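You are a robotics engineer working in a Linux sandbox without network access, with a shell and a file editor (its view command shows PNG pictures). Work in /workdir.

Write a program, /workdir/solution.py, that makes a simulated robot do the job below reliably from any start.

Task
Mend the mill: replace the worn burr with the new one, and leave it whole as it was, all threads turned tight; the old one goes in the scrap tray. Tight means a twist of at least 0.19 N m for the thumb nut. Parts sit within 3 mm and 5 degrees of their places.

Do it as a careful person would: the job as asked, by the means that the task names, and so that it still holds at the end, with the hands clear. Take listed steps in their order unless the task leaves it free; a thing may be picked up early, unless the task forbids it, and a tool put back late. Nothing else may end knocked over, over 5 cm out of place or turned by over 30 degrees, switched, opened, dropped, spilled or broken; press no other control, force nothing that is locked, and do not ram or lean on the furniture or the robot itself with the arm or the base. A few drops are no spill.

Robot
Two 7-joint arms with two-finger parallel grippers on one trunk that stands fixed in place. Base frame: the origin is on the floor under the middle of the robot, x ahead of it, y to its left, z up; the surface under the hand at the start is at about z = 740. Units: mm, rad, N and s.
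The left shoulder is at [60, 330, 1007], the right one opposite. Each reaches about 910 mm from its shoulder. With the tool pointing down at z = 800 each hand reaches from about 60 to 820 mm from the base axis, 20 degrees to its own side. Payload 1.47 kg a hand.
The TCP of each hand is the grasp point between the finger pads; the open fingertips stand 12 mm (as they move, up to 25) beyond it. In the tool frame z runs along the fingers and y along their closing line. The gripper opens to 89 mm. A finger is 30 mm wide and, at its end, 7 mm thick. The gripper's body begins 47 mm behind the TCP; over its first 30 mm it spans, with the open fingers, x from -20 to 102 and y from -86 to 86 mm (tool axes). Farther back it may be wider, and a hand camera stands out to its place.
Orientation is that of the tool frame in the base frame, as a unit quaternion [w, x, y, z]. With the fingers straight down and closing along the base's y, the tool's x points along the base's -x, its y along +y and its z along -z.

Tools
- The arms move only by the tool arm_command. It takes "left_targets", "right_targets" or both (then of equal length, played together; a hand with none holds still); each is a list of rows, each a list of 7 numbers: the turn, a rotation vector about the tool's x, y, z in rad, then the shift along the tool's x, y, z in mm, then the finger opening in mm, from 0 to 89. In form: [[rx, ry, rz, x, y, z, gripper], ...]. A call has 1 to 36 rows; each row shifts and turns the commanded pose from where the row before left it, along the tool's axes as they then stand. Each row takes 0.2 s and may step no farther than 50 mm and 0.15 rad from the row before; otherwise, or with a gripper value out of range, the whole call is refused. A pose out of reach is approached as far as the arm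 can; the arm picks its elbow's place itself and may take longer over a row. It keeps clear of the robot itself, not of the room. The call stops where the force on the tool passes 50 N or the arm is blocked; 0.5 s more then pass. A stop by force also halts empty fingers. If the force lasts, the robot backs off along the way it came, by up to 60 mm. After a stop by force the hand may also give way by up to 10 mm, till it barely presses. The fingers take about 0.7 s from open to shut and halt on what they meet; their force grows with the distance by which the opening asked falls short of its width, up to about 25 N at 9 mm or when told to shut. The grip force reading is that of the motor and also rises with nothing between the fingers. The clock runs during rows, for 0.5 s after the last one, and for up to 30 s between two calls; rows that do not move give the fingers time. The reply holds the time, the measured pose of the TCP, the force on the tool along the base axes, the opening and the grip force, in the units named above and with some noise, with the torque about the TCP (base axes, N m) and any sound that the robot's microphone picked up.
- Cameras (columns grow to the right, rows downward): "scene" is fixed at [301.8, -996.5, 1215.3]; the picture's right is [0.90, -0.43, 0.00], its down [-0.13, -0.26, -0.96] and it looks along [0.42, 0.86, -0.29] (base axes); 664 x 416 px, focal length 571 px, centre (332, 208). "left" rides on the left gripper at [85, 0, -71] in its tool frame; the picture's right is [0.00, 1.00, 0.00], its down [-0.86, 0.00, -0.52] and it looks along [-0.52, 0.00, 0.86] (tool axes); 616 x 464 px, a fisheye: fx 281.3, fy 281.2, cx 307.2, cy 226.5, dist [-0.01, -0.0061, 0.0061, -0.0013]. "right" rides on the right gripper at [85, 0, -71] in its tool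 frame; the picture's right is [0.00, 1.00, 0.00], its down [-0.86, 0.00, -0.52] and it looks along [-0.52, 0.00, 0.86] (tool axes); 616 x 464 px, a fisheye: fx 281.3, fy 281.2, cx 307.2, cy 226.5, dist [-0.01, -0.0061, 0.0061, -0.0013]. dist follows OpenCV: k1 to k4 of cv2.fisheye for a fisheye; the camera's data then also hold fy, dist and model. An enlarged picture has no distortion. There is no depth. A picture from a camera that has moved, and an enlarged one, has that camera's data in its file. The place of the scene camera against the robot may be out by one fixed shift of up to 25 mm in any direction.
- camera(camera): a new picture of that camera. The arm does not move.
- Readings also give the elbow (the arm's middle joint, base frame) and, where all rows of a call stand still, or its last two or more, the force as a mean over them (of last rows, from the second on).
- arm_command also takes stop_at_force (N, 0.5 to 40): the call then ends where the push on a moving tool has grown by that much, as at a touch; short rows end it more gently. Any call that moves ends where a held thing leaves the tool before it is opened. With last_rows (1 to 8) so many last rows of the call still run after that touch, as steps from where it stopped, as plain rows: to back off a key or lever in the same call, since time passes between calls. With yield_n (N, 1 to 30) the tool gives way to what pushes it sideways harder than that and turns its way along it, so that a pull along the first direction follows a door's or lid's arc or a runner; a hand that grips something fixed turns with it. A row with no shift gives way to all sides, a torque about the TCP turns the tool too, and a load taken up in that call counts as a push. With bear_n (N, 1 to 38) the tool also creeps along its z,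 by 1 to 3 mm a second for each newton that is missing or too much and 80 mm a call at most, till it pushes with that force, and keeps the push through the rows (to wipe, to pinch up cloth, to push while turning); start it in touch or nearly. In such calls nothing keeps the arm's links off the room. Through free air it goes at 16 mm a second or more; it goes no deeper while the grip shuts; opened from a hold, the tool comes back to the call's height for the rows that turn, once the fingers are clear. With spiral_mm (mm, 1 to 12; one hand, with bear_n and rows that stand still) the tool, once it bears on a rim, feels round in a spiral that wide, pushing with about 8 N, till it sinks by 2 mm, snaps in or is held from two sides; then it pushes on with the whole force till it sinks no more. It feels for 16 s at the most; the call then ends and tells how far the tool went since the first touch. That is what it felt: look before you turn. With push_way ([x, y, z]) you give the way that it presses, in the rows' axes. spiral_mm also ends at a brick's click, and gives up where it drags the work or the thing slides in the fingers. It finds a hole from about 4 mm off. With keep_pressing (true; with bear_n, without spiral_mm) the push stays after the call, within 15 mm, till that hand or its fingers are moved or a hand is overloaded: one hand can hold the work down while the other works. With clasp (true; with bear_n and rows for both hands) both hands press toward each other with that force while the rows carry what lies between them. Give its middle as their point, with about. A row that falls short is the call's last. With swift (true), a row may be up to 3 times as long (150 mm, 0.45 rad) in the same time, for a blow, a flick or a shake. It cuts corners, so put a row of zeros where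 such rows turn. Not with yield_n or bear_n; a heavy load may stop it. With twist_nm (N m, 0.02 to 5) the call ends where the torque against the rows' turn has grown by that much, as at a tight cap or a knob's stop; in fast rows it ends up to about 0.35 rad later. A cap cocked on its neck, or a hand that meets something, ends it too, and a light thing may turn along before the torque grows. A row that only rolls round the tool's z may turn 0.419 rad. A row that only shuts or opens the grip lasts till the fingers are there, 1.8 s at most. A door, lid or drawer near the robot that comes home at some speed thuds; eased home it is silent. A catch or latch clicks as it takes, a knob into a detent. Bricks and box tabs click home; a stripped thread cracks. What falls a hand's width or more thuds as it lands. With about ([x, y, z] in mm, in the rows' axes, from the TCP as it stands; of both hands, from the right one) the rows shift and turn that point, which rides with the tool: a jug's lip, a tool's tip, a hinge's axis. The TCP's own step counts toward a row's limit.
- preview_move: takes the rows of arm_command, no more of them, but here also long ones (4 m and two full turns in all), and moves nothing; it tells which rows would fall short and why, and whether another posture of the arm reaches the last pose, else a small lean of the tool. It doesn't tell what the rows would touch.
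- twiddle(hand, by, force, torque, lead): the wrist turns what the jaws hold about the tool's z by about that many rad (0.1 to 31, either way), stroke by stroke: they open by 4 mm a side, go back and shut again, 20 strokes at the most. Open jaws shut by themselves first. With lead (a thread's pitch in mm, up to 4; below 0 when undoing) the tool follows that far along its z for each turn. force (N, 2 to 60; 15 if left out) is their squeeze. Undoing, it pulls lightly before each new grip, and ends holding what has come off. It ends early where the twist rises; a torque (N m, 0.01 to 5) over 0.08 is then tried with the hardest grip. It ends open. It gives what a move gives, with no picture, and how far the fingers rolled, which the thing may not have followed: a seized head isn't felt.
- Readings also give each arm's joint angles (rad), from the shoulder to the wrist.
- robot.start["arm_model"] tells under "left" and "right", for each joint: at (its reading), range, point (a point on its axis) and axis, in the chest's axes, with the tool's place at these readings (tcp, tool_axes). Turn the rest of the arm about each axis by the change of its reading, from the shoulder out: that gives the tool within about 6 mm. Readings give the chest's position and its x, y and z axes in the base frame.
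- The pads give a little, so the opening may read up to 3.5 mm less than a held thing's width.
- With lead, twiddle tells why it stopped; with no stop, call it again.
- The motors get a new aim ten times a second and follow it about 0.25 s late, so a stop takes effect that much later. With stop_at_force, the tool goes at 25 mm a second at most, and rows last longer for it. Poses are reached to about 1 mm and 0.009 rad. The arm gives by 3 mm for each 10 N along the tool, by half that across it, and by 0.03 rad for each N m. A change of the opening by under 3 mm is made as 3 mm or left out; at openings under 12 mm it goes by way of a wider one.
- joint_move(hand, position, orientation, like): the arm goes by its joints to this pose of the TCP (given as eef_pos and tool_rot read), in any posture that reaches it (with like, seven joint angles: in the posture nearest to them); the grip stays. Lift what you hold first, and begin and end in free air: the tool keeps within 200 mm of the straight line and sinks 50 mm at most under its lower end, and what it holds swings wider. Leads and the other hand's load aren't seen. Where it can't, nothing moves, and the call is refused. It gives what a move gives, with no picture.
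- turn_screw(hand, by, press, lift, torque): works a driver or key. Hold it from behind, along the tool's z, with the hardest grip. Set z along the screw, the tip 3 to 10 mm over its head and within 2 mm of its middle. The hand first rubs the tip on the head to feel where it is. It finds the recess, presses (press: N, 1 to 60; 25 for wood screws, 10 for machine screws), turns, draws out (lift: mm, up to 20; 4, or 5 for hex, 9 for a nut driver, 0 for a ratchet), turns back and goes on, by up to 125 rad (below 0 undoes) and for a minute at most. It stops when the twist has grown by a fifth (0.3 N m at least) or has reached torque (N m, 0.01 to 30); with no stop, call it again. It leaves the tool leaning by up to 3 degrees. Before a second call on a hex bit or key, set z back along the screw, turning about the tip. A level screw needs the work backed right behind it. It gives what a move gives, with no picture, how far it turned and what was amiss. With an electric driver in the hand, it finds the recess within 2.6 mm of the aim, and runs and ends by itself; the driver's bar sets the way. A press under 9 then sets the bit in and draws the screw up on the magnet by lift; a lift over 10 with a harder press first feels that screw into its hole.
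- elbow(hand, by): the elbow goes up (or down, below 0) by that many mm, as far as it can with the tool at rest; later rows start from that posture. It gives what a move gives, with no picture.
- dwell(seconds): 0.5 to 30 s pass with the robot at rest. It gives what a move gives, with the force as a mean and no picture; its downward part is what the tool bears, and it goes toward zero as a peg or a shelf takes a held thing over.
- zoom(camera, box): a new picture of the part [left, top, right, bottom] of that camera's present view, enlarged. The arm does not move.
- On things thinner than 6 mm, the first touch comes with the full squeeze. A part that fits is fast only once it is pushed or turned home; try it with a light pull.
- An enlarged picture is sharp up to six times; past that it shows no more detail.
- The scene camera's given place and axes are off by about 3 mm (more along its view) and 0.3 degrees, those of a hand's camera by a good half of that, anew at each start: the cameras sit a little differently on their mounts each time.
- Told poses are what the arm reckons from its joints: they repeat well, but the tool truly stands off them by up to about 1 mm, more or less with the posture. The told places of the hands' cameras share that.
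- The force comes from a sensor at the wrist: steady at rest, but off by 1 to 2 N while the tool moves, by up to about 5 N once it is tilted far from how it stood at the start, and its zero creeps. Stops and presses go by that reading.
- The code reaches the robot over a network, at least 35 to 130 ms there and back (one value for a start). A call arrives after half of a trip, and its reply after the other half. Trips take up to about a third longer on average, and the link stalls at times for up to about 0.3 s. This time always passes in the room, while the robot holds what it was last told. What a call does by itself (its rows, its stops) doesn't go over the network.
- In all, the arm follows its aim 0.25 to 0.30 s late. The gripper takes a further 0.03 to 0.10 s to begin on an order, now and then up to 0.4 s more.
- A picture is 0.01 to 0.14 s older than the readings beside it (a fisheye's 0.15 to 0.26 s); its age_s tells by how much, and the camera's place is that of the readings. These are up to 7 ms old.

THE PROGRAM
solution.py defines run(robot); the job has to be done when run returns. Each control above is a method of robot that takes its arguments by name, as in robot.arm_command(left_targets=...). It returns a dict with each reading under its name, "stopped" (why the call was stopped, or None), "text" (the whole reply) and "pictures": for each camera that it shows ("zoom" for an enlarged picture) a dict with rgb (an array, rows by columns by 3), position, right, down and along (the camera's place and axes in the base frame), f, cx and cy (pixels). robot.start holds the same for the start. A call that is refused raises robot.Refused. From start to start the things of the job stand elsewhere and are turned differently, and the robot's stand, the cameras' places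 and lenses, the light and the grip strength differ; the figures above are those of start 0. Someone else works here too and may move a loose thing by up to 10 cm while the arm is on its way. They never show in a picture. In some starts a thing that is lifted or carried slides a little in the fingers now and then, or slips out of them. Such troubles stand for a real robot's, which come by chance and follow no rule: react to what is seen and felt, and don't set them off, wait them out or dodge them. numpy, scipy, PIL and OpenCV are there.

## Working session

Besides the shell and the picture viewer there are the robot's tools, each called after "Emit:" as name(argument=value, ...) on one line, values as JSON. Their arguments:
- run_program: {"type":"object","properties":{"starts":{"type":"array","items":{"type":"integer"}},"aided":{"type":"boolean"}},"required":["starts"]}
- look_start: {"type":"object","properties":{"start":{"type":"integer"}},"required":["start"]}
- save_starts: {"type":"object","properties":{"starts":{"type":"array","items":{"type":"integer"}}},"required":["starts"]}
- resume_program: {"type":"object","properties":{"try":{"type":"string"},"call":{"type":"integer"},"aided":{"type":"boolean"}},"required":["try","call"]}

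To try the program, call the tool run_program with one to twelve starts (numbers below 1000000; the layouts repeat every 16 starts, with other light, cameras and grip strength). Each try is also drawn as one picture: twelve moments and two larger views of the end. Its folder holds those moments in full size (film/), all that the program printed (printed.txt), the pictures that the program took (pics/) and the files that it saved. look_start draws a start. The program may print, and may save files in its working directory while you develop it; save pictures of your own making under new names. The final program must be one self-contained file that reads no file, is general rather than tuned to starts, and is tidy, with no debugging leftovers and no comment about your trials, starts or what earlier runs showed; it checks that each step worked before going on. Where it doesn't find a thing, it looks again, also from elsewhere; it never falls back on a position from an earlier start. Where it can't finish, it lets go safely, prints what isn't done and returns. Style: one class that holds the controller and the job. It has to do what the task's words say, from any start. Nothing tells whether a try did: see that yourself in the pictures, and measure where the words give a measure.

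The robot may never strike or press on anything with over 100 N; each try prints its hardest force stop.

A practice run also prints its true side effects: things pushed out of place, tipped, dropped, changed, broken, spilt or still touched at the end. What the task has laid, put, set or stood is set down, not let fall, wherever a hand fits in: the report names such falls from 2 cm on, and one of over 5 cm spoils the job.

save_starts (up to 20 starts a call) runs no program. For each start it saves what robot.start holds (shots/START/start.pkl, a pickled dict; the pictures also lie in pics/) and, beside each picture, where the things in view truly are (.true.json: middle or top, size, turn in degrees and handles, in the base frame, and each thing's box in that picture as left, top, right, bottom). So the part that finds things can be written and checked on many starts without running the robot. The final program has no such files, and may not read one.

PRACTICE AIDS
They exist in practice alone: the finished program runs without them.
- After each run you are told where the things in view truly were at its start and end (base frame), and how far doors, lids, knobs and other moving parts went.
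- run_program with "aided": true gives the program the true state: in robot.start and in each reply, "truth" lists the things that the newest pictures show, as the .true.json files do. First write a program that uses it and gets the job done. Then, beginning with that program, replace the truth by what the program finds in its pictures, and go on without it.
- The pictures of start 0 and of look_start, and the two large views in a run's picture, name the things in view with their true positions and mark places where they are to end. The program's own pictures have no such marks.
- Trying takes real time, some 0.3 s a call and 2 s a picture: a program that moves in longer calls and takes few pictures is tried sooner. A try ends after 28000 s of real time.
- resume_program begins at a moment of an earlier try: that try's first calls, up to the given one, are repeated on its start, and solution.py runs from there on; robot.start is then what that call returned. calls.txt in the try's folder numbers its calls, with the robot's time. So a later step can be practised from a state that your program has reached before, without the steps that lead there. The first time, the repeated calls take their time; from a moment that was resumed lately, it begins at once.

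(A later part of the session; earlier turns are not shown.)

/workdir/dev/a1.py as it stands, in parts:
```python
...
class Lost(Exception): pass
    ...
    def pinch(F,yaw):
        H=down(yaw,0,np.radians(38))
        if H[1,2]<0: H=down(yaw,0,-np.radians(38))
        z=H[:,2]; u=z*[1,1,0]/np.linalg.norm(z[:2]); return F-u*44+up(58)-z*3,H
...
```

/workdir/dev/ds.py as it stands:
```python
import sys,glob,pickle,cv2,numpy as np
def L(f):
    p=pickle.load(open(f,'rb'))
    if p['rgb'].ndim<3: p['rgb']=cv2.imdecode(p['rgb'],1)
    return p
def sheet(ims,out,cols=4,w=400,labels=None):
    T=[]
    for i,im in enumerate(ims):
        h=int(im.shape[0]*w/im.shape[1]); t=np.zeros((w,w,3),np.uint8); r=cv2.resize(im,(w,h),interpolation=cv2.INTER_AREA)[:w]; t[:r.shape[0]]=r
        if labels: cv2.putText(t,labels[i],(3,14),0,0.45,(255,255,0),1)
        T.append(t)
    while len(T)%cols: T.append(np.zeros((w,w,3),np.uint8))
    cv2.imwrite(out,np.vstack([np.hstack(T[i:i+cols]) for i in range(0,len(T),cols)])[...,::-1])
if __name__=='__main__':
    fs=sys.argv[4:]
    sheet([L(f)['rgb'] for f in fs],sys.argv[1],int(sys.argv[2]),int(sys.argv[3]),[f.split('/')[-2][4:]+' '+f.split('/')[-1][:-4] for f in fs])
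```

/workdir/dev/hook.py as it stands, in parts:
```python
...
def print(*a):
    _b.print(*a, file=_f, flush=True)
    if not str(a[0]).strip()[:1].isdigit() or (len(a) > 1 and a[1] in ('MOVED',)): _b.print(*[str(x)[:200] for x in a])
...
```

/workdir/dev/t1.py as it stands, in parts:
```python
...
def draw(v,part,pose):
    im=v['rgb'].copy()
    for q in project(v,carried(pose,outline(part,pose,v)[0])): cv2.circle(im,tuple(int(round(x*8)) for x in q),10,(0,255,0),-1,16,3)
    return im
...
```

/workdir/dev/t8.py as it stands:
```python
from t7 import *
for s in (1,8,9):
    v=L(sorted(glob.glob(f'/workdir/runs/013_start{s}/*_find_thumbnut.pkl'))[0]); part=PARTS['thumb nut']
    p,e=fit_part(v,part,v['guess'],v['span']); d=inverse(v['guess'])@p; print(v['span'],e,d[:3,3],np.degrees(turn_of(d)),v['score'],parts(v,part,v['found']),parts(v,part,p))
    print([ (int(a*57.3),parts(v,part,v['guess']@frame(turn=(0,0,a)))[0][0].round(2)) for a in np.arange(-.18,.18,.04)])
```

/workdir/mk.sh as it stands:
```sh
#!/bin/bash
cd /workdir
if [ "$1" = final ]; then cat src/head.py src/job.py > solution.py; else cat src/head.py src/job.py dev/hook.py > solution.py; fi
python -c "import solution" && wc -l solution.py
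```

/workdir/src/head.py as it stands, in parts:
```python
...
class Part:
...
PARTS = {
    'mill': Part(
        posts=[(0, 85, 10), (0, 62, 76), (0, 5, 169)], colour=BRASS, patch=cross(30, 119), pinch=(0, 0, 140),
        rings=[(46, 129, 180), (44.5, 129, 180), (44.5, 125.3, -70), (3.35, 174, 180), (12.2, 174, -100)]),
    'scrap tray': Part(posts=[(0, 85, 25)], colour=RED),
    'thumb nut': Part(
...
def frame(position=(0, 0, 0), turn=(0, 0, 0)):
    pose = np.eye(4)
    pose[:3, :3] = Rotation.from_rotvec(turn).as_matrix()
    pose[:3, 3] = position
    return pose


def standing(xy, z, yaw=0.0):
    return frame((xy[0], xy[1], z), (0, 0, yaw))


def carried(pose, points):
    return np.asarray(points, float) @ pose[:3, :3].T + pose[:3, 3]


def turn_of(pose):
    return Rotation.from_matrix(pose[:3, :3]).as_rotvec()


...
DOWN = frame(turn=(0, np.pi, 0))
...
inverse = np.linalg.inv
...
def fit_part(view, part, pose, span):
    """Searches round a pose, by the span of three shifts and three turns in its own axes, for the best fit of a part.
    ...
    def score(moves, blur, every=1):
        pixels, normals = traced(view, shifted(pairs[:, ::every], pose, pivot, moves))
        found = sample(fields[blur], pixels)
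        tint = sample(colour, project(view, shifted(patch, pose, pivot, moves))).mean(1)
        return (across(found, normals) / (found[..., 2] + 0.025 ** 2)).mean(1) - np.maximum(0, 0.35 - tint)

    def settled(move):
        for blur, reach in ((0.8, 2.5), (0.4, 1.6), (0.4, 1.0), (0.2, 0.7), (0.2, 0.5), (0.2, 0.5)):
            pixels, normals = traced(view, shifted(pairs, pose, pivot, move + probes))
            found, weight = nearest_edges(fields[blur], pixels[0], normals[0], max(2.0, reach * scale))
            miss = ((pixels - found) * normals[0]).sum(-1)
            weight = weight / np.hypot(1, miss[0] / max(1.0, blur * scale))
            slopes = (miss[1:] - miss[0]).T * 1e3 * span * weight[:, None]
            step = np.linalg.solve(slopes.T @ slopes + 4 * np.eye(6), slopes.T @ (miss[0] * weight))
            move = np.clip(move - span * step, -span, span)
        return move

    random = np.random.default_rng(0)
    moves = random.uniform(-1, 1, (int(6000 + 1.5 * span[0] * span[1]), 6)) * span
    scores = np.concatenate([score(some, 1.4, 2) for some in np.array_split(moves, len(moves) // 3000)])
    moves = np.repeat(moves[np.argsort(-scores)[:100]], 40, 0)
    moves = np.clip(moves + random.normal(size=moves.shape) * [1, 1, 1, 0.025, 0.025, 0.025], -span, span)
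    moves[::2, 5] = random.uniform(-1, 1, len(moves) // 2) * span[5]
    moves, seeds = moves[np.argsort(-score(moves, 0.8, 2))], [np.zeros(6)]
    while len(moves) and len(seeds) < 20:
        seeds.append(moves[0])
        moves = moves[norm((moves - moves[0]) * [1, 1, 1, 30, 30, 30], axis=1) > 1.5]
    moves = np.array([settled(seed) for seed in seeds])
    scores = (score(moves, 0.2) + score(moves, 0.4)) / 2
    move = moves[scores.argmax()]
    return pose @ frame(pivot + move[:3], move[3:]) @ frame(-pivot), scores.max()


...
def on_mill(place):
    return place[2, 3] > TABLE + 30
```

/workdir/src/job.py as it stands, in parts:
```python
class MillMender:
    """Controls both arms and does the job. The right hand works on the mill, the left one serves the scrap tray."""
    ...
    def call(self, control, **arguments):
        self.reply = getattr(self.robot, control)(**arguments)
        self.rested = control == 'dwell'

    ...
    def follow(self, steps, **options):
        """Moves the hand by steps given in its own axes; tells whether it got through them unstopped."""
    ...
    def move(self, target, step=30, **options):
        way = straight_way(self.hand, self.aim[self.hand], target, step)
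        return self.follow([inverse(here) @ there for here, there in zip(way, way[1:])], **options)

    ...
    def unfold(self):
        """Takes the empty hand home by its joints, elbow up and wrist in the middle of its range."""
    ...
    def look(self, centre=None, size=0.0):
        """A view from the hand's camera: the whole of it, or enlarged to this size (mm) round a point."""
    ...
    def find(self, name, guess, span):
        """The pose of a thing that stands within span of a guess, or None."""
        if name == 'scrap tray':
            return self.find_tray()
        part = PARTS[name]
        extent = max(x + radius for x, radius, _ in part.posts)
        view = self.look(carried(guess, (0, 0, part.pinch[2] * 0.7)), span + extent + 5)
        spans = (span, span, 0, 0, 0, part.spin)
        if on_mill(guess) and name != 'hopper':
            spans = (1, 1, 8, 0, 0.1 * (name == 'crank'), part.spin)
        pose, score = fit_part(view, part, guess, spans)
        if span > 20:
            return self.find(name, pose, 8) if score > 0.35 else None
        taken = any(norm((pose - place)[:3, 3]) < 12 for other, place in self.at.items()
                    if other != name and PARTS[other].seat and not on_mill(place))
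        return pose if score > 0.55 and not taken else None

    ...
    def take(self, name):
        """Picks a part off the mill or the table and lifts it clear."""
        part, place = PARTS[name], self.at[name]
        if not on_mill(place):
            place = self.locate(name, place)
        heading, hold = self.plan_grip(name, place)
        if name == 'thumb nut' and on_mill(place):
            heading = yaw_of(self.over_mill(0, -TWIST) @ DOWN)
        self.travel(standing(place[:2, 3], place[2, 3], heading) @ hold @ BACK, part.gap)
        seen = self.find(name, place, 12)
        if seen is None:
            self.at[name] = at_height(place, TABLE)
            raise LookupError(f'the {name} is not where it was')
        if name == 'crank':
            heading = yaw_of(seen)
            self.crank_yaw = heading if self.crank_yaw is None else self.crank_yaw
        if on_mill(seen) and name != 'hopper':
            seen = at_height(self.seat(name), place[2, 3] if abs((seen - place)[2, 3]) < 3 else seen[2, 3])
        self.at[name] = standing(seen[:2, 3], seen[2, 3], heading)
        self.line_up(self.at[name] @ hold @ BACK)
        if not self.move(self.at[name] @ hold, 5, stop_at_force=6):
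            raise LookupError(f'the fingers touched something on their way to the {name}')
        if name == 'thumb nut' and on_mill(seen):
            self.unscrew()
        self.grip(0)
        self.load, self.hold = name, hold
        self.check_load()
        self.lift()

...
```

```bash
cd /workdir && python - <<'E'
s=open('src/head.py').read()
def rep(a,b):
    global s
    assert s.count(a)==1,a
    s=s.replace(a,b)
rep("""    def settled(move):
        for blur, reach in ((0.8, 2.5), (0.4, 1.6), (0.4, 1.0), (0.2, 0.7), (0.2, 0.5), (0.2, 0.5)):
""","""    def settled(move, first):
        for blur, reach in ((0.8, 2.5), (0.4, 1.6), (0.4, 1.0), (0.2, 0.7), (0.2, 0.5), (0.2, 0.5))[first:]:
""")
rep("""    scores = np.concatenate([score(some, 1.4, 2) for some in np.array_split(moves, len(moves) // 3000)])
""","""    scores = np.concatenate([score(some, 1.4, 2) for some in np.array_split(moves, len(moves) // 3000)])
    close = moves[:4000] * random.uniform(0, 1, (4000, 1)) ** np.array([1, 1, 1, 1, 1, 0])
    seeds = [np.zeros(6), *close[np.argsort(-score(close, 0.4, 2))[:3]]]
""")
rep("""    moves, seeds = moves[np.argsort(-score(moves, 0.8, 2))], [np.zeros(6)]
    while len(moves) and len(seeds) < 20:""","""    moves = moves[np.argsort(-score(moves, 0.8, 2))]
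    while len(moves) and len(seeds) < 22:""")
rep("[settled(seed) for seed in seeds]","[settled(seed, first) for seed in seeds for first in (0, 3)]")
open('src/head.py','w').write(s)
s=open('src/job.py').read()
rep("return pose if score > 0.55 and not taken else None","return pose if score > (0.4 if on_mill(guess) else 0.55) and not taken else None")
rep("abs((seen - place)[2, 3]) < 3 else","abs((seen - place)[2, 3]) < 4 else")
open('src/job.py','w').write(s)
E
cd dev && python t8.py | grep -v '^\[' ; python t7.py | grep -E "worn_on|new_on|^done" | cut -c1-70; python t1.py | cut -c1-150
```

```text
(1, 1, 8, 0, 0.0, 0.3) 0.633912560393785 [0.9  0.07 1.72] [0.  0.  0.8] 0.10044138465000035 (array([0.08, 0.14]), array([0.22, 0.81], dtype=float32)) (array([0.65, 0.59]), array([0.23, 0.81], dtype=float32))
(1, 1, 8, 0, 0.0, 0.3) 0.7614641575521963 [-0.4   0.23 -0.33] [ 0.   0.  -0.4] 0.17842150925189942 (array([0.14, 0.2 ]), array([0.22, 0.86], dtype=float32)) (array([0.85, 0.68]), array([0.23, 0.85], dtype=float32))
(1, 1, 8, 0, 0.0, 0.3) 0.6990929045417681 [ 0.94 -0.02  1.53] [ 0.    0.   -0.11] 0.1737915095308309 (array([0.09, 0.27]), array([0.22, 0.8 ], dtype=float32)) (array([0.69, 0.71]), array([0.23, 0.81], dtype=float32))
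worn_on 011_start0 0.50 [ 0.06 -0.94  2.9 ] [0. 0. 0.] (array([0.51, 0
worn_on 011_start3 0.58 [ 0.17 -1.    2.53] [0. 0. 0.] (array([0.59, 0
worn_on 012_start1 0.55 [-0.37 -0.06  2.  ] [0. 0. 0.] (array([0.56, 0
worn_on 012_start3 0.54 [-0.27 -0.02  1.75] [0. 0. 0.] (array([0.56, 0
worn_on 012_start6 0.54 [-0.96 -0.08  2.3 ] [0. 0. 0.] (array([0.57, 0
worn_on 012_start7 0.57 [-0.57  0.05  2.08] [0. 0. 0.] (array([0.59, 0
new_on 011_start0 0.57 [ 0.86 -0.64 -1.27] [ 0.  0. -0.] (array([0.57,
new_on 012_start1 0.63 [ 0.39 -0.26  1.06] [ 0.  0. -0.] (array([0.62,
new_on 012_start3 0.64 [-0.1  -0.29 -0.28] [0. 0. 0.] (array([0.63, 0.
new_on 012_start7 0.66 [ 0.43 -0.09 -0.5 ] [ 0.  0. -0.] (array([0.66,
done 011_start0 0.77 [0.25 0.   0.08] [ 0.    0.   -0.33] (array([0.8 
done 012_start1 0.71 [ 0.37 -0.11  0.7 ] [0.   0.   0.42] (array([0.69
done 012_start3 0.67 [ 0.82 -0.24  1.71] [0.   0.   0.28] (array([0.63
done 012_start7 0.69 [ 1.   -0.64  1.7 ] [ 0.    0.   -0.09] (array([0
nut_in 011_start0 rel [1.88 0.74 0.55] [-0.    0.79 -5.32] vs truth [ 0.25  0.32 -0.25] tilt 0 e 0.77 c 0.00  0.4s
nut_in 011_start3 rel [-0.47  0.38 -0.44] [-0.    0.86  3.76] vs truth [-0.45 -0.52  0.26] tilt 0 e 0.82 c 0.00  0.4s
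nut_in 012_start1 rel [-1.28  0.41 -0.67] [  0.     0.35 -11.46] vs truth [-0.35  0.57  0.13] tilt 0 e 0.77 c 0.00  0.4s
nut_in 012_start3 rel [-1.54  0.11  0.43] [-0.    0.54  8.86] vs truth [0.38 0.81 0.33] tilt 0 e 0.78 c 0.00  0.4s
nut_in 012_start5 rel [ 2.92  0.05 -3.67] [-0.    0.06  6.83] vs truth [-0.96 -2.89 -4.08] tilt 0 e 0.74 c 0.00  0.4s
nut_in 012_start6 rel [ 0.63 -0.08 -2.36] [  0.     0.56 -11.46] vs truth [-0.36  0.66  0.44] tilt 0 e 0.78 c 0.00  0.4s
nut_in 012_start7 rel [-1.18  0.18 -0.09] [0.   0.4  7.15] vs truth [-0.42 -0.13  0.61] tilt 0 e 0.75 c 0.00  0.4s
thumb_fit 011_start0 rel [1.27 0.48 0.02] [-0.    0.46 -3.64] vs truth [-0.61 -0.09  0.62] tilt 0 e 0.74 c 0.00  0.3s
thumb_fit 012_start1 rel [ 0.03  0.24 -0.38] [  0.    -0.39 -11.33] vs truth [-0.61 -0.73 -0.08] tilt 0 e 0.74 c 0.00  0.4s
thumb_fit 012_start3 rel [-0.71  0.15  0.79] [0.   0.27 7.86] vs truth [ 0.08  0.12 -0.11] tilt 0 e 0.72 c 0.00  0.4s
thumb_fit 012_start7 rel [-1.63  0.01  0.29] [0.   0.38 7.11] vs truth [-0.74  0.35  0.09] tilt 0 e 0.72 c 0.00  0.4s
worn_in 011_start0 rel [0.96 0.42 0.99] [ 0.    0.91 -0.  ] vs truth [-0.54 -0.75  0.59] tilt 0 e 0.75 c 0.00  0.3s
worn_in 011_start3 rel [-0.96  0.48  0.09] [0.   0.58 0.  ] vs truth [-0.77 -0.29  0.29] tilt 0 e 0.75 c 0.00  0.4s
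worn_in 012_start1 rel [ 0.24  0.43 -0.49] [0.   0.86 0.  ] vs truth [-0.52  0.08  0.21] tilt 1 e 0.82 c 0.00  0.3s
worn_in 012_start3 rel [-0.75  0.03 -0.22] [-0.    0.67  0.  ] vs truth [0.14 0.38 0.18] tilt 0 e 0.80 c 0.00  0.4s
worn_in 012_start5 rel [-1.3  -0.49 -3.09] [-0.    0.56 -0.  ] vs truth [-1.52 -1.75 -2.59] tilt 0 e 0.78 c 0.00  0.4s
worn_in 012_start6 rel [-12.48   0.57  -8.83] [-0.    5.38 -0.  ] vs truth [-2.76 12.16 25.52] tilt 0 e 0.28 c 0.00  0.3s
worn_in 012_start7 rel [-1.75  0.08  0.34] [-0.    1.12 -0.  ] vs truth [-0.27  0.44  0.33] tilt 0 e 0.79 c 0.00  0.4s
new_fit 011_start0 rel [0.85 0.39 0.53] [-0.    0.53 -0.  ] vs truth [-0.56 -0.69 -0.07] tilt 0 e 0.74 c 0.00  0.4s
new_fit 012_start1 rel [0.28 0.39 0.34] [ 0.    0.11 -0.  ] vs truth [-0.06  0.13  0.33] tilt 0 e 0.73 c 0.00  0.3s
new_fit 012_start3 rel [-0.73  0.28 -0.04] [-0.    0.39 -0.  ] vs truth [ 0.02 -0.06  0.46] tilt 0 e 0.72 c 0.00  0.3s
new_fit 012_start7 rel [-1.83 -0.01  0.29] [ 0.    0.72 -0.  ] vs truth [-0.05  0.61  0.28] tilt 0 e 0.75 c 0.00  0.3s
mill_fit 011_start0 rel [ 1.59  1.13 -2.15] [-0.   -1.57  0.78] vs truth [-0.64 -3.08 -1.36] tilt 0 e 0.82 c 0.00  0.3s
mill_fit 012_start1 rel [0.25 0.51 0.56] [ 0.   -0.96  0.36] vs truth [0.11 1.05 1.26] tilt 0 e 0.85 c 0.00  0.3s
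mill_fit 012_start3 rel [0.71 0.23 0.08] [ 0.   -1.58  0.97] vs truth [ 0.83 -1.51 -0.32] tilt 0 e 0.83 c 0.00  0.4s
mill_fit 012_start7 rel [-0.81  0.02  0.22] [ 0.   -0.48  0.1 ] vs truth [ 0.08 -0.67  0.13] tilt 0 e 0.87 c 0.00  0.4s
hop_in 011_start0 rel [-1.85  0.19 -1.02] [-0.29  0.46 -0.  ] vs truth [0.07 0.98 1.18] tilt 1 e 0.81 c 0.00  0.5s
hop_in 011_start3 rel [ 0.32 -0.27 -1.32] [-0.68  0.46  0.  ] vs truth [0.11 0.12 0.38] tilt 1 e 0.81 c 0.00  0.5s
hop_in 012_start1 rel [-0.25 -0.5  -1.15] [-0.98  0.59  0.  ] vs truth [-0.68  1.08 -0.06] tilt 0 e 0.81 c 0.00  0.5s
hop_in 012_start3 rel [ 0.47 -1.41 -1.86] [-0.98  0.02  0.  ] vs truth [-0.71  0.85  0.25] tilt 1 e 0.83 c 0.00  0.5s
hop_in 012_start5 rel [ 1.19 -3.36 -3.34] [-0.9   0.13 -0.  ] vs truth [-2.52  2.61 -0.83] tilt 1 e 0.83 c 0.00  0.4s
hop_in 012_start6 rel [ 0.54  1.26 -1.63] [-0.84  0.46  0.  ] vs truth [-0.53  0.41  0.6 ] tilt 1 e 0.81 c 0.00  0.5s
hop_in 012_start7 rel [ 1.71 -2.25 -3.54] [ 0.42 -1.91 -0.  ] vs truth [-0.66 -1.04  2.07] tilt 2 e 0.86 c 0.00  0.4s
brass_fit 011_start0 rel [-1.56  0.04 -1.2 ] [-0.78  0.57  0.  ] vs truth [-0.13  1.26  0.03] tilt 1 e 0.81 c 0.00  0.5s
brass_fit 012_start1 rel [ 0.61  0.07 -0.87] [-0.39 -0.87  0.  ] vs truth [-1.27 -0.06  0.71] tilt 1 e 0.81 c 0.00  0.5s
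brass_fit 012_start3 rel [ 0.27 -0.17 -0.61] [-0.96  0.75 -0.  ] vs truth [ 0.14  0.28 -0.11] tilt 1 e 0.80 c 0.00  0.5s
brass_fit 012_start7 rel [-2.38 -0.97 -2.92] [1.08 1.67 0.  ] vs truth [ 0.84 -0.59  2.1 ] tilt 2 e 0.82 c 0.00  0.4s
```

```bash
cd /workdir && cat > dev/ed.py <<'E'
class Ed:
    def __init__(s,f): s.f=f; s.s=open(f).read()
    def __call__(s,a,b,n=1):
        assert s.s.count(a)==n,(s.s.count(a),a)
        s.s=s.s.replace(a,b); open(s.f,'w').write(s.s)
H=Ed('/workdir/src/head.py'); J=Ed('/workdir/src/job.py')
E
python - <<'E'
import sys; sys.path.insert(0,'dev')
from ed import *
H("""    pinch: tuple = (0, 0, 0)    # where""","""    play: tuple = (0.5, 0.5, 8, 0, 0)      # how far it may shift and tilt there
    slack: tuple = (9, 1.5, 9, 0, 0.35)    # how far it may shift and tilt in the fingers
    pinch: tuple = (0, 0, 0)    # where""")
H("""spin=np.pi, seat=143, pinch=(0, 0, 8), depth=18.5,
""","""spin=np.pi, seat=143, pinch=(0, 0, 8), depth=18.5,
        play=(1.2, 1.2, 8, 0, 0.1),
""")
H("""        seat=69, pinch""","""        play=(8, 8, 0, 0, 0), slack=(8, 8, 8, 0.2, 0.2),
        seat=69, pinch""")
H("""    width: tuple = (20, 28)     # the opening in a good hold
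""","""    width: tuple = (20, 28)     # the opening in a good hold

    @property
    def extent(self):
        return max(x + radius for x, radius, _ in self.posts)
""")
J("""        extent = max(x + radius for x, radius, _ in part.posts)
        view = self.look(carried(guess, (0, 0, part.pinch[2] * 0.7)), span + extent + 5)
        spans = (span, span, 0, 0, 0, part.spin)
        if on_mill(guess) and name != 'hopper':
            spans = (1, 1, 8, 0, 0.1 * (name == 'crank'), part.spin)
        pose, score = fit_part(view, part, guess, spans)
""","""        view = self.look(carried(guess, (0, 0, part.pinch[2] * 0.7)), span + part.extent + 5)
        pose, score = fit_part(view, part, guess, (*(part.play if on_mill(guess) else (span, span, 0, 0, 0)), part.spin))
""")
J("""        spans = (8, 8, 8, 0.2, 0.2, 0) if part.roll else (9, 1.5, 9, 0, 0.35, min(part.spin, 0.3))
        extent = max(x + radius for x, radius, _ in part.posts)
        pose, score = fit_part(self.look(carried(guess, (0, 0, part.pinch[2] * 0.6)), extent + 25), part, guess, spans)
""","""        view = self.look(carried(guess, (0, 0, part.pinch[2] * 0.6)), part.extent + 25)
        pose, score = fit_part(view, part, guess, (*part.slack, min(part.spin, 0.3)))
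""")
E
./mk.sh
```

```text
886 solution.py
```

Emit:
run_program(starts=[1,8,9], aided=true)

```text
start 1: the program ran to its end; ended at 547 s after 346 calls; force stops 0; side effects: none; picture: runs/014_start1/film.png
truly, at the start (base frame, mm): new burr middle [709.0, -311.0, 763.0], turned 55.0 degrees; brass hopper middle [630.0, -110.0, 839.0], turned -90.0 degrees; mill crank middle [630.0, -153.0, 902.0], turned -90.0 degrees; thumb nut middle [630.0, -110.0, 905.0], turned -90.0 degrees; worn burr middle [630.0, -110.0, 828.0], turned -90.0 degrees; scrap top [536.0, 254.0, 744.0], turned -85.0 degrees; scrap tray middle [536.0, 254.0, 752.0], turned -85.0 degrees
truly, at the end (base frame, mm): new burr middle [630.0, -110.0, 828.0], turned 127.0 degrees; brass hopper middle [629.0, -110.0, 839.0], turned -91.0 degrees; mill crank middle [630.0, -153.0, 902.0], turned -91.0 degrees; thumb nut middle [630.0, -110.0, 905.0], turned -22.0 degrees; worn burr middle [538.0, 256.0, 767.0], turned -90.0 degrees; scrap top [536.0, 254.0, 744.0], turned -85.0 degrees; scrap tray middle [536.0, 254.0, 752.0], turned -85.0 degrees
The mill is mended.

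start 8: the program ran to its end; ended at 526 s after 343 calls; force stops 0; side effects: none; picture: runs/014_start8/film.png
truly, at the start (base frame, mm): new burr middle [591.0, -83.0, 763.0], turned 66.0 degrees; brass hopper middle [630.0, 40.0, 839.0], turned -90.0 degrees; mill crank middle [630.0, -3.0, 902.0], turned -90.0 degrees; thumb nut middle [630.0, 40.0, 905.0], turned -90.0 degrees; worn burr middle [630.0, 40.0, 828.0], turned -90.0 degrees; scrap top [431.0, 402.0, 744.0], turned -85.0 degrees
truly, at the end (base frame, mm): new burr middle [630.0, 40.0, 828.0], turned 64.0 degrees; brass hopper middle [629.0, 40.0, 839.0], turned -89.0 degrees; mill crank middle [630.0, -3.0, 902.0], turned -90.0 degrees; thumb nut middle [630.0, 40.0, 905.0], turned -79.0 degrees; worn burr middle [436.0, 402.0, 767.0], turned -91.0 degrees; scrap top [432.0, 402.0, 744.0], turned -85.0 degrees; scrap tray middle [432.0, 402.0, 752.0], turned -85.0 degrees; leaflet middle [856.0, -214.0, 873.0], turned -76.0 degrees
The mill is mended.

start 9: the program ran to its end; ended at 598 s after 389 calls; force stops 0; side effects: none; picture: runs/014_start9/film.png
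truly, at the start (base frame, mm): new burr middle [821.0, -169.0, 763.0], turned -142.0 degrees; brass hopper middle [680.0, -160.0, 839.0], turned -90.0 degrees; mill crank middle [680.0, -203.0, 902.0], turned -90.0 degrees; thumb nut middle [680.0, -160.0, 905.0], turned -90.0 degrees; worn burr middle [680.0, -160.0, 828.0], turned -90.0 degrees; scrap top [522.0, 212.0, 744.0], turned -84.0 degrees; scrap tray middle [522.0, 212.0, 752.0], turned -84.0 degrees
truly, at the end (base frame, mm): new burr middle [680.0, -160.0, 828.0], turned -90.0 degrees; brass hopper middle [680.0, -160.0, 839.0], turned -58.0 degrees; mill crank middle [680.0, -203.0, 902.0], turned -90.0 degrees; thumb nut middle [680.0, -160.0, 905.0], turned -24.0 degrees; worn burr middle [524.0, 213.0, 767.0], turned -90.0 degrees; scrap top [522.0, 212.0, 744.0], turned -84.0 degrees; scrap tray middle [522.0, 212.0, 752.0], turned -84.0 degrees; leaflet middle [889.0, -519.0, 873.0], turned -79.0 degrees
Trying again: the new burr is not on its seat.
 377.4 MOVED brass hopper [623.0, -400.0, 770.0] -> [ 678. -426.  770.] -88.0 0
Trying again: the hopper is not where it was.
The mill is mended.
```

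```bash
cd /workdir; grep -v measure_mill runs/014_start9/log.txt | tail -n +11 | cut -c1-215
```

```text
  53.8    14 find new burr span 8 score 0.72 at [ 821.8 -168.5  740. ] d [ 0.5 -0.6  0. ] [0. 0. 0.] err [0.8 0.5 0. ] yaw -142.0 tilt 0
  53.8 PLAN thumb nut heading -90 tilt 0
  62.5    15 find thumb nut span 0 score 0.72 at [ 680.9 -160.8  898. ] d [ 0.5 -0.3  1. ] [0.  0.  0.1] err [ 0.9 -0.8  1. ] yaw -90.0 tilt 0
  65.3    lineup [-0.85, -0.49, 0.2] [-7.2 -0.8 -9.6]
 137.8 TOOK thumb nut r p [ 681.7 -159.7  950.5] tw 2.00 F [-0.1  0.2 -0.6] T 0.0 o 24.0 q [ 0.   0.7  0.4  1.2 -0.3  1.3 -1.9]
 143.6    16 inspect_hold thumb nut span 9 score 0.81 at [551.  -49.8 765.3] d [-0.6  1.3  0.4] [0.  0.9 8.7] err [1.  0.2 0.3] yaw -21.0 tilt 0
 147.2 LOWER thumb nut [550. -50. 740.] left 0.1 stop r p [548.6 -50.7 766.6] tw 1.05 F [-0.4  0.1  0.6] T 0.01 o 24.0 q [ 0.2  0.6  0.3  1.8 -0.3  0.8 -0.9]  err [2. 0. 0.] yaw -22.0 tilt 1
 150.9    17 find thumb nut span 8 score 0.93 at [549.6 -50.2 740. ] d [ 0.2 -0.4  0. ] [0.  0.  8.7] err [ 0.6 -0.2  0. ] yaw -22.0 tilt 0
 150.9 PLAN crank heading -90 tilt 0
 155.6    18 find crank span 1 score 0.74 at [ 681.1 -160.5  881.8] d [ 0.2 -0.1 -1.2] [0.  4.3 0.4] err [1.1 0.5 5.8] yaw -90.0 tilt 4
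 158.3    lineup [0.57, -0.88, 0.3] [-1.4 -1.4 -1.5]
 164.8 TOOK crank r p [ 680.9 -160.2  950. ] tw 1.31 F [-0.3  0.1 -0.7] T 0.0 o 24.0 q [ 0.1  0.7  0.3  1.2 -0.2  1.3 -1.2]
 171.4    19 inspect_hold crank span 9 score 0.78 at [ 526.3 -224.3  763.7] d [ 0.1  1.3 -0.2] [-0.   2.6 -0.4] err [ 0.5 -0.3  4.7] yaw -91.0 tilt 3
 177.3 LOWER crank [ 525. -225.  740.] left -1.1 stop r p [ 524.6 -223.9  766. ] tw 1.35 F [ 0.1  0.2 -0.1] T 0.02 o 24.0 q [-0.   0.4  0.3  2.2 -0.3  0.6 -1.1]  err [ 1. -1.  0.] yaw -90.0 tilt 0
 180.9    20 find crank span 8 score 0.85 at [ 525.8 -223.9  740. ] d [-1.1  0.8  0. ] [ 0.   0.  -0.3] err [1.8 0.1 0. ] yaw -90.0 tilt 0
 180.9 PLAN hopper heading -170 tilt 38
 189.2    21 find hopper span 8 score 0.90 at [ 681.4 -160.5  809. ] d [0.2 0.2 0. ] [0. 0. 0.] err [ 1.4 -0.5  0. ] yaw -90.0 tilt 0
 192.2    lineup [-0.81, -0.55, -0.96] [ 3.7 -3.1  6.2]
 201.5 TOOK hopper r p [ 689.9 -206.   983.9] tw -0.02 F [-0.3  0.2 -2.4] T -0.08 o 7.2 q [-0.2  0.7  0.2  1.1  0.5  1.5 -0.2]
 209.1    22 inspect_hold hopper span 8 score 0.89 at [ 625.9 -400.5  762.2] d [-1.1  1.3 -1.4] [ 0.6 -0.2 -0. ] err [ 0.9 -0.5  0.2] yaw -91.0 tilt 0
 212.0    lineup [-0.02, 0.46, -0.57] [ 5.3 -5.6 -4.7]
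 214.3 LOWER hopper [ 625. -400.  740.] left -0.0 stop r p [ 631.4 -444.5  801. ] tw 0.38 F [-0.2 -0.1 -2.4] T -0.05 o 7.2 q [-0.5  0.9  0.1  1.3  0.5  1.4 -0.7]  err [2. 0. 0.] yaw -91.0 tilt 0
 217.9    23 find hopper span 8 score 0.92 at [ 624.7 -400.9  740. ] d [0.4 0.8 0. ] [0. 0. 0.] err [ 1.7 -0.9  0. ] yaw -90.0 tilt 0
 217.9 PLAN worn burr heading -90 tilt 0
 227.4    24 find worn burr span 0 score 0.62 at [ 681.1 -159.8  806.6] d [-0.5 -0.   1.6] [0. 0. 0.] err [1.1 0.2 1.6] yaw -90.0 tilt 0
 238.7 TOOK worn burr r p [ 681.2 -159.6  982.6] tw 1.30 F [-0.5  0.4 -2.3] T 0.0 o 20.9 q [ 0.1  0.7  0.3  1.1 -0.2  1.4 -1.2]
 245.3    25 inspect_hold worn burr span 9 score 0.82 at [ 475.7 -123.8  766.1] d [-0.7  1.2  0.4] [0.  0.9 0. ] err [1.7 0.2 0.1] yaw -90.0 tilt 0
 248.4    lineup [0.49, 0.6, -0.22] [ 2.8  7.8 -0. ]
 250.7 LOWER worn burr [ 475. -125.  740.] left 0.4 stop r p [ 474.5 -124.6  800.4] tw 1.11 F [-0.4  0.7 -2.1] T 0.0 o 20.9 q [ 0.1  0.3  0.4  2.3 -0.2  0.6 -1. ]  err [1. 0. 0.] yaw -90.0 tilt 0
 254.5    26 find worn burr span 8 score 0.87 at [ 475.7 -125.   740. ] d [-0.   0.7  0. ] [0. 0. 0.] err [1.7 0.  0. ] yaw -90.0 tilt 0
 263.3    27 find worn burr span 130 score 0.92 at [ 476.4 -125.   740. ] d [-0.   0.7  0. ] [0. 0. 0.] err [2.4 0.  0. ] yaw -90.0 tilt 0
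 263.3    28 find worn burr span 8 score 0.89 at [ 475.9 -125.1  740. ] d [ 0.1 -0.5  0. ] [0. 0. 0.] err [ 1.9 -0.1  0. ] yaw -90.0 tilt 0
 263.3 PLAN worn burr heading 90 tilt 0
 269.8    29 find worn burr span 12 score 0.92 at [ 475.5 -126.2  740. ] d [ 1.1 -0.5  0. ] [0. 0. 0.] err [ 1.5 -1.2  0. ] yaw -90.0 tilt 0
 278.1 TOOK worn burr l p [ 475.6 -125.3  815.4] tw -0.74 F [-0.6 -0.1 -2. ] T -0.03 o 20.9 q [ 0.5  0.7  0.4  1.6 -0.3  0.9 -0.6]
 282.4    tray (array([527.5, 202.5, 744. ]), ' err [ 5.5 -9.5  0. ] yaw -84.0 tilt None')
 284.3    30 inspect_hold worn burr span 9 score 0.88 at [524.  212.1 801.7] d [-0.3  0.  -2.2] [0.  0.7 0. ] err [-0.  -0.9 -2.3] yaw -90.0 tilt 0
 287.1    lineup [-0.14, 0.5, 1.01] [1.4 5.9 0. ]
 291.3 LOWER worn burr [524.1 211.9 744. ] left -2.7 stop l p [524.1 212.  803.9] tw -1.32 F [-0.4  0.1 -1.5] T -0.02 o 20.9 q [-0.   0.3  0.3  2.2 -0.1  0.7 -1.2]  err [ 0.1 -1.1  0. ] yaw -90.0 tilt 0
 295.1    31 find worn burr span 8 score 0.92 at [524.7 212.  744. ] d [ 0.  -0.7  0. ] [0. 0. 0.] err [ 0.7 -1.   0. ] yaw -90.0 tilt 0
 295.1    tray (array([519.4, 203. , 744. ]), ' err [-2.6 -9.   0. ] yaw -84.0 tilt None')
 300.6    32 find new burr span 130 score 0.73 at [ 821.4 -168.3  740. ] d [-0.4  0.2  0. ] [0. 0. 0.] err [0.4 0.7 0. ] yaw -142.0 tilt 0
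 300.6    33 find new burr span 8 score 0.68 at [ 822.5 -168.7  740. ] d [ 1.  -0.4  0. ] [0. 0. 0.] err [1.5 0.3 0. ] yaw -142.0 tilt 0
 300.6 PLAN new burr heading -150 tilt 30
 308.1    34 find new burr span 12 score 0.59 at [ 822.1 -169.   740. ] d [-0.4 -0.4  0. ] [0. 0. 0.] err [ 1.1 -0.   0. ] yaw -142.0 tilt 0
 310.8    lineup [0.01, 0.43, 0.03] [-6.1  0.4 -1.6]
 316.5 TOOK new burr r p [ 813.3 -174.2  811.9] tw 0.32 F [-0.7  0.7 -1.9] T -0.12 o 21.6 q [ 0.1  0.9  0.1  1.3  0.2  0.4 -0.5]
 321.6    35 inspect_hold new burr span 9 score 0.82 at [ 682.9 -163.5  923. ] d [ 2.   1.  -0.2] [ 0.   0.1 -0. ] err [ 0.9 -0.5 -1. ] yaw -83.0 tilt 1
 324.3    lineup [-0.77, 0.5, 0.49] [-3.2  5.6  6.5]
 331.5 LOWER new burr [ 681.2 -160.3  805. ] left -0.9 stop r p [ 680.3 -169.5  861.5] tw 1.31 F [-0.6  0.4 -0.3] T -0.07 o 21.6 q [-0.2  0.7  0.5  1.5  0.3  0.9 -1.6]  err [ 1.2 -0.3  0. ] yaw -84.0 tilt 0
 335.3    36 find new burr span 0 score 0.74 at [ 681.5 -160.5  808.9] d [0.2 0.4 3.9] [0. 0. 0.] err [ 1.5 -0.5  3.9] yaw -84.0 tilt 0
Trying again: the new burr is not on its seat.
 338.4 PLAN new burr heading -90 tilt 0
 341.8    37 find new burr span 0 score 0.62 at [ 681.6 -160.4  804.9] d [-0.1  0.1 -4. ] [0. 0. 0.] err [ 1.6 -0.4 -0.1] yaw -84.0 tilt 0
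 344.4    lineup [-0.54, 0.32, 0.13] [ 5.7  2.8 -5.7]
 354.0 TOOK new burr r p [ 681.2 -160.3  982.2] tw 1.31 F [-0.4  0.2 -2.7] T -0.02 o 20.9 q [ 0.1  0.7  0.3  1.1 -0.2  1.4 -1.2]
 355.8    38 inspect_hold new burr span 9 score 0.77 at [ 682.9 -161.   923.3] d [ 0.7  1.5 -0.5] [-0.   0.3 -0. ] err [ 1.9 -1.   0.3] yaw -91.0 tilt 0
 364.1 LOWER new burr [ 681.2 -160.3  805. ] left 0.1 stop r p [ 680.1 -159.8  865.1] tw 1.31 F [-0.5  0.1 -2. ] T 0.0 o 20.9 q [ 0.1  0.7  0.3  1.4 -0.2  1.1 -1.2]  err [ 1.2 -0.3  0. ] yaw -90.0 tilt 0
 367.9    39 find new burr span 0 score 0.67 at [ 681.6 -160.7  804. ] d [ 0.5  0.4 -1. ] [0. 0. 0.] err [ 1.6 -0.7 -1. ] yaw -90.0 tilt 0
 372.2    40 find hopper span 130 score 0.78 at [ 625.5 -400.2  740. ] d [-0.9 -0.6  0. ] [0. 0. 0.] err [ 2.5 -0.2  0. ] yaw -90.0 tilt 0
 372.2    41 find hopper span 8 score 0.63 at [ 625. -401.  740.] d [0.6 0.8 0. ] [0. 0. 0.] err [ 2. -1.  0.] yaw -90.0 tilt 0
 372.2 PLAN hopper heading -170 tilt 38
 377.4 MOVED brass hopper [623.0, -400.0, 770.0] -> [ 678. -426.  770.] -88.0 0
 380.5    42 find hopper span 12 score 0.04 at [ 618.8 -395.5  740. ] d [ 5.1 -6.5  0. ] [0. 0. 0.] err [-59.2  30.5   0. ] yaw -88.0 tilt 0
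Trying again: the hopper is not where it was.
 388.5    43 find hopper span 130 score 0.82 at [ 679.4 -427.1  740. ] d [-49.1  35.1   0. ] [0. 0. 0.] err [ 1.4 -1.1  0. ] yaw -88.0 tilt 0
 388.5    44 find hopper span 8 score 0.82 at [ 679. -426.  740.] d [ 0.2 -1.1  0. ] [0. 0. 0.] err [ 1. -0.  0.] yaw -88.0 tilt 0
 388.5 PLAN hopper heading -200 tilt 38
 395.4    45 find hopper span 12 score 0.88 at [ 678.6 -426.5  740. ] d [0.4 0.4 0. ] [0. 0. 0.] err [ 0.6 -0.5  0. ] yaw -88.0 tilt 0
 398.3    lineup [-0.82, 0.29, -0.22] [4.2 7.3 1.7]
 403.4 TOOK hopper r p [ 663.  -468.9  815. ] tw -0.13 F [-0.7 -0.2 -3. ] T -0.12 o 7.2 q [-0.5  0.7  0.1  1.5  0.7  1.1 -0.5]
 409.0    46 inspect_hold hopper span 8 score 0.82 at [ 680.3 -162.4  923.2] d [ 0.6  1.8 -0.6] [-0.1 -1.  -0. ] err [ 1.3 -0.4  1.2] yaw -58.0 tilt 1
 412.7    lineup [0.53, -0.02, 0.44] [-1.2  0.6  2.6]
 419.6 LOWER hopper [ 681.2 -160.3  809. ] left -0.4 stop r p [ 688.1 -202.9  869.4] tw -0.03 F [-0.2 -0.3 -1.8] T -0.11 o 7.2 q [-0.2  0.8  0.2  1.3  0.5  1.2 -0.4]  err [ 1.2 -0.3  0. ] yaw -58.0 tilt 0
 423.2    47 find hopper span 8 score 0.89 at [ 681.6 -160.   809. ] d [-0.4 -0.2  0. ] [0. 0. 0.] err [ 1.6 -0.   0. ] yaw -58.0 tilt 0
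 428.4    48 find crank span 130 score 0.86 at [ 525.5 -224.2  740. ] d [ 0.3 -0.3  0. ] [0.  0.  0.3] err [ 1.5 -0.2  0. ] yaw -90.0 tilt 0
 428.4    49 find crank span 8 score 0.88 at [ 525.6 -223.7  740. ] d [-0.5  0.1  0. ] [0.  0.  0.2] err [1.6 0.3 0. ] yaw -90.0 tilt 0
 428.4 PLAN crank heading -90 tilt 0
 433.3    50 find crank span 12 score 0.86 at [ 525.4 -224.4  740. ] d [ 0.7 -0.2  0. ] [0. 0. 0.] err [ 1.4 -0.4  0. ] yaw -90.0 tilt 0
 436.1    lineup [0.17, 0.48, -0.2] [ 0.  -5.7  0.8]
 441.4 TOOK crank r p [ 525.7 -224.   782. ] tw 1.35 F [-0.3 -0.3 -1.1] T -0.02 o 24.0 q [-0.1  0.3  0.3  2.2 -0.1  0.6 -1.2]
 446.0    51 inspect_hold crank span 9 score 0.78 at [ 682.4 -161.7  919.8] d [ 2.1  0.8 -2.7] [-0.  -2.7 -1.4] err [ 0.6 -2.7 -2.2] yaw -91.0 tilt 0
 448.9    lineup [0.05, 0.41, -0.4] [3.9 2.3 3.9]
 450.7 LOWER crank [ 681.2 -160.3  883. ] left 23.5 stop r p [ 679.7 -159.4  935.7] tw 1.33 F [0.  0.  0.1] T -0.02 o 24.0 q [ 0.   0.7  0.3  1.2 -0.1  1.3 -1.3]  err [  1.2  -2.3 -21. ] yaw -90.0 tilt 3
 456.7 TEXT the right tool went since the first touch: [-0.1, -2.8, -26.0]
 456.7 STOP stopped in row 3 (right hand): it sank and bears again, or is held from two sides; the commanded pose is now the measured one r p [ 680.3 -161.7  909.8] tw 1.34 F [-0.6  0.2  0.4] T -0.02 o 24.0 q [ 0.  
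 461.8    52 find crank span 1 score 0.78 at [ 681.4 -160.2  882.8] d [-0.   0.2 -0.2] [-0.   2.8  0.2] err [1.4 0.8 6.8] yaw -90.0 tilt 4
 464.9    53 find thumb nut span 130 score 0.65 at [550. -50. 740.] d [-0.1  0.4  0. ] [0.  0.  0.4] err [ 1. -0.  0.] yaw -22.0 tilt 0
 464.9    54 find thumb nut span 8 score 0.66 at [550.  -50.1 740. ] d [ 0. -0.  0.] [ 0.   0.  -0.6] err [ 1.  -0.1  0. ] yaw -22.0 tilt 0
 464.9 PLAN thumb nut heading -90 tilt 0
 468.8    55 find thumb nut span 12 score 0.94 at [550.1 -50.1 740. ] d [-0.   0.1  0. ] [0. 0. 0.] err [ 1.1 -0.1  0. ] yaw -22.0 tilt 0
 471.6    lineup [-0.13, -0.16, -1.0] [ 2.8 -0.   1.4]
 477.1 TOOK thumb nut r p [550.1 -50.9 782.5] tw 1.05 F [-0.4 -0.7 -0.9] T -0.01 o 24.0 q [ 0.2  0.6  0.3  1.8 -0.3  0.8 -0.9]
 481.5    56 inspect_hold thumb nut span 9 score 0.75 at [ 681.9 -159.3  923.3] d [0.1 1.3 0.2] [  0.    0.8 -11.8] err [ 1.9 -0.3  0.3] yaw -22.0 tilt 0
 484.2    lineup [-0.25, 0.53, 0.08] [-4.3  2.4 -4.2]
 486.3 LOWER thumb nut [ 681.2 -160.3  903. ] left 0.2 stop r p [ 680.1 -160.2  930. ] tw 1.31 F [ 0.5 -0.1  0.5] T 0.0 o 24.0 q [ 0.1  0.7  0.3  1.2 -0.2  1.3 -1.2]  err [ 1.2 -0.3  0. ] yaw -22.0 tilt 0
 497.4    lineup [0.42, -0.4, -0.84] [ 1.  -2.7  0.6]
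 506.2    lineup [0.86, -0.3, 0.33] [-1.9  5.3 -1.2]
 514.8    lineup [-0.6, 0.04, -0.21] [-0.1  4.5  3.2]
 523.8    lineup [-0.17, 0.15, -0.45] [ 4.6 -4.4 -3.9]
 534.3    lineup [-0.35, -1.05, 0.82] [ 2.7  1.  -1.2]
 552.1    lineup [-0.54, -0.82, -0.36] [-0.7 -6.3 -3.9]
 569.1 ON r p [ 679.1 -159.3  924.2] tw -1.00 F [-0.6 -1.4 -0.5] T -0.17 o 24.0 q [ 0.3  0.6 -0.1  1.3  0.1  1.2  1. ]
 575.2    lineup [-0.02, -0.6, 0.2] [ 2.4 -3.2  1.3]
 589.5 TIGHT r p [ 680.3 -160.   923.6] tw 0.47 F [-4.4 -0.7 -1.4] T 0.28 o 24.0 q [ 0.2  0.7  0.2  1.3 -0.1  1.2 -0.4] 28.0
 594.1    57 find thumb nut span 0 score 0.89 at [ 681.1 -160.4  896.9] d [ 0.1 -0.1 -0.1] [  0.    0.  -13.9] err [ 1.1 -0.4 -0.1] yaw -24.0 tilt 0
The mill is mended.
 597.6 END calls 315 {'new burr': ([680.0, -160.0, 828.0], -90.0, 0), 'brass hopper': ([680.0, -160.0, 839.0], -58.0, 0), 'mill crank': ([680.0, -203.0, 902.0], -90.0, 0), 'thumb nut': ([680.0, -160.0, 905.0], -24.0
```

View /workdir/runs/014_start9/film.png

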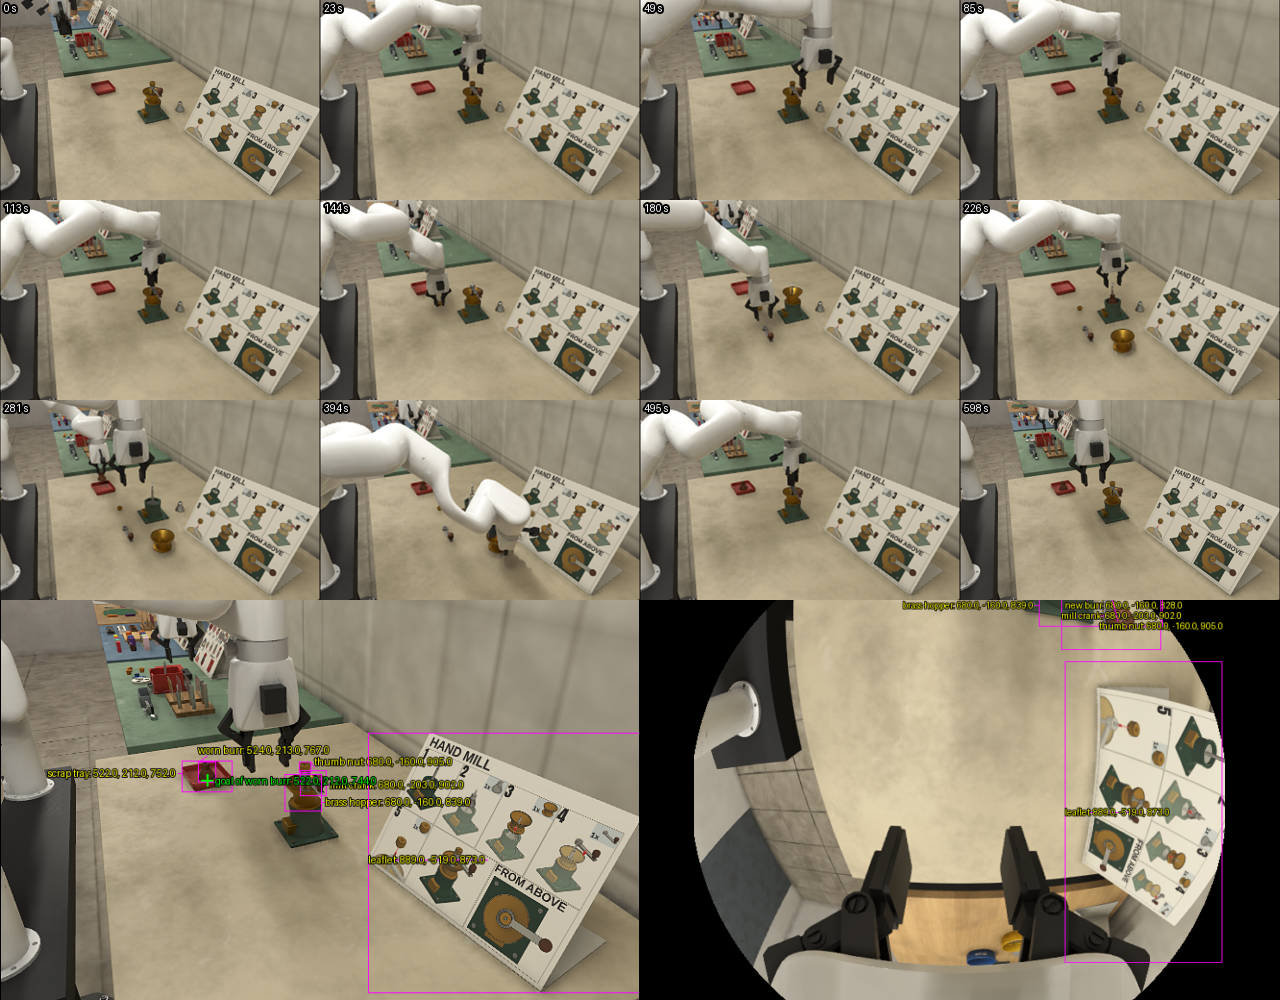

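```bash
cd /workdir && cat src/head.py src/job.py > solution.py && cat >> solution.py <<'E'
def run(robot):
    np.set_printoptions(precision=2, suppress=True, linewidth=220)
    m=MillMender(robot); m.unfold()
    T=standing((630,-100),960,-np.pi/2)@DOWN
    def rep(tag):
        o=m.pose()@inverse(m.aim['right']); print(tag,(m.pose()-m.aim['right'])[:3,3],np.round(turn_of(o)*1000))
    m.move(T); rep('arr')
    for i in range(3): m.follow([np.eye(4)]); rep('still')
    m.call('dwell',seconds=1); rep('dwell')
    for i in range(5): m.move(frame((0.3,0,0))@m.aim['right']); rep('+x.3')
    for i in range(3): m.move(frame((-0.5,0,0))@m.aim['right']); rep('-x.5')
    for i in range(4): m.move(frame((0,0,-10))@m.aim['right'],5); rep('down')
    for i in range(4): m.move(frame((0,0,-10))@m.aim['right'],2,stop_at_force=5); rep('gdown')
    for i in range(2): m.move(frame((0,0,30))@m.aim['right']); rep('up')
    for i in range(4): m.move(frame((0,20*(-1)**i,0))@m.aim['right']); rep('y')
E
cat > dev/dr.py <<'E'
# draw fits: python dev/dr.py out cols files
from t1 import *
fs=sys.argv[3:]; ims=[]
for f in fs:
    v=L(f); ims.append(draw(v,PARTS[v['name']],v['found']))
sheet(ims,sys.argv[1],int(sys.argv[2]),min(616,1850//int(sys.argv[2])),[f.split('/')[-2]+' '+f.split('/')[-1][:-4]+' %.2f'%L(f)['score'] for f in fs])
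E
python dev/dr.py pics/s1.png 3 runs/014_start9/{19,51}_*.pkl runs/014_start9/36_*.pkl runs/014_start9/{34,41,53}_*.pkl; grep -h "inspect_hold crank" runs/014*/log.txt
```

```text
 159.3    14 inspect_hold crank span 9 score 0.79 at [ 475.6 -175.3  763.4] d [ 0.1  0.8 -1.4] [ 0.   3.4 -0.4] err [0.6 0.7 5.4] yaw -90.0 tilt 4
 389.2    40 inspect_hold crank span 9 score 0.71 at [ 631.  -109.4  922.7] d [-0.   0.6 -0.3] [-0. -0. -1.] err [ 0.3  0.6 -0.3] yaw -91.0 tilt 0
 163.5    14 inspect_hold crank span 9 score 0.83 at [449.1  24.4 765.8] d [-0.3 -1.2 -0.5] [ 0.   3.6 -0.1] err [-0.9  0.4  5.8] yaw -90.0 tilt 4
 385.9    40 inspect_hold crank span 9 score 0.75 at [627.6  37.8 924. ] d [ 1.2 -1.   1.7] [-0.  -0.7  0.4] err [-0.7 -0.2  1. ] yaw -89.0 tilt 0
 171.4    19 inspect_hold crank span 9 score 0.78 at [ 526.3 -224.3  763.7] d [ 0.1  1.3 -0.2] [-0.   2.6 -0.4] err [ 0.5 -0.3  4.7] yaw -91.0 tilt 3
 446.0    51 inspect_hold crank span 9 score 0.78 at [ 682.4 -161.7  919.8] d [ 2.1  0.8 -2.7] [-0.  -2.7 -1.4] err [ 0.6 -2.7 -2.2] yaw -91.0 tilt 0
```

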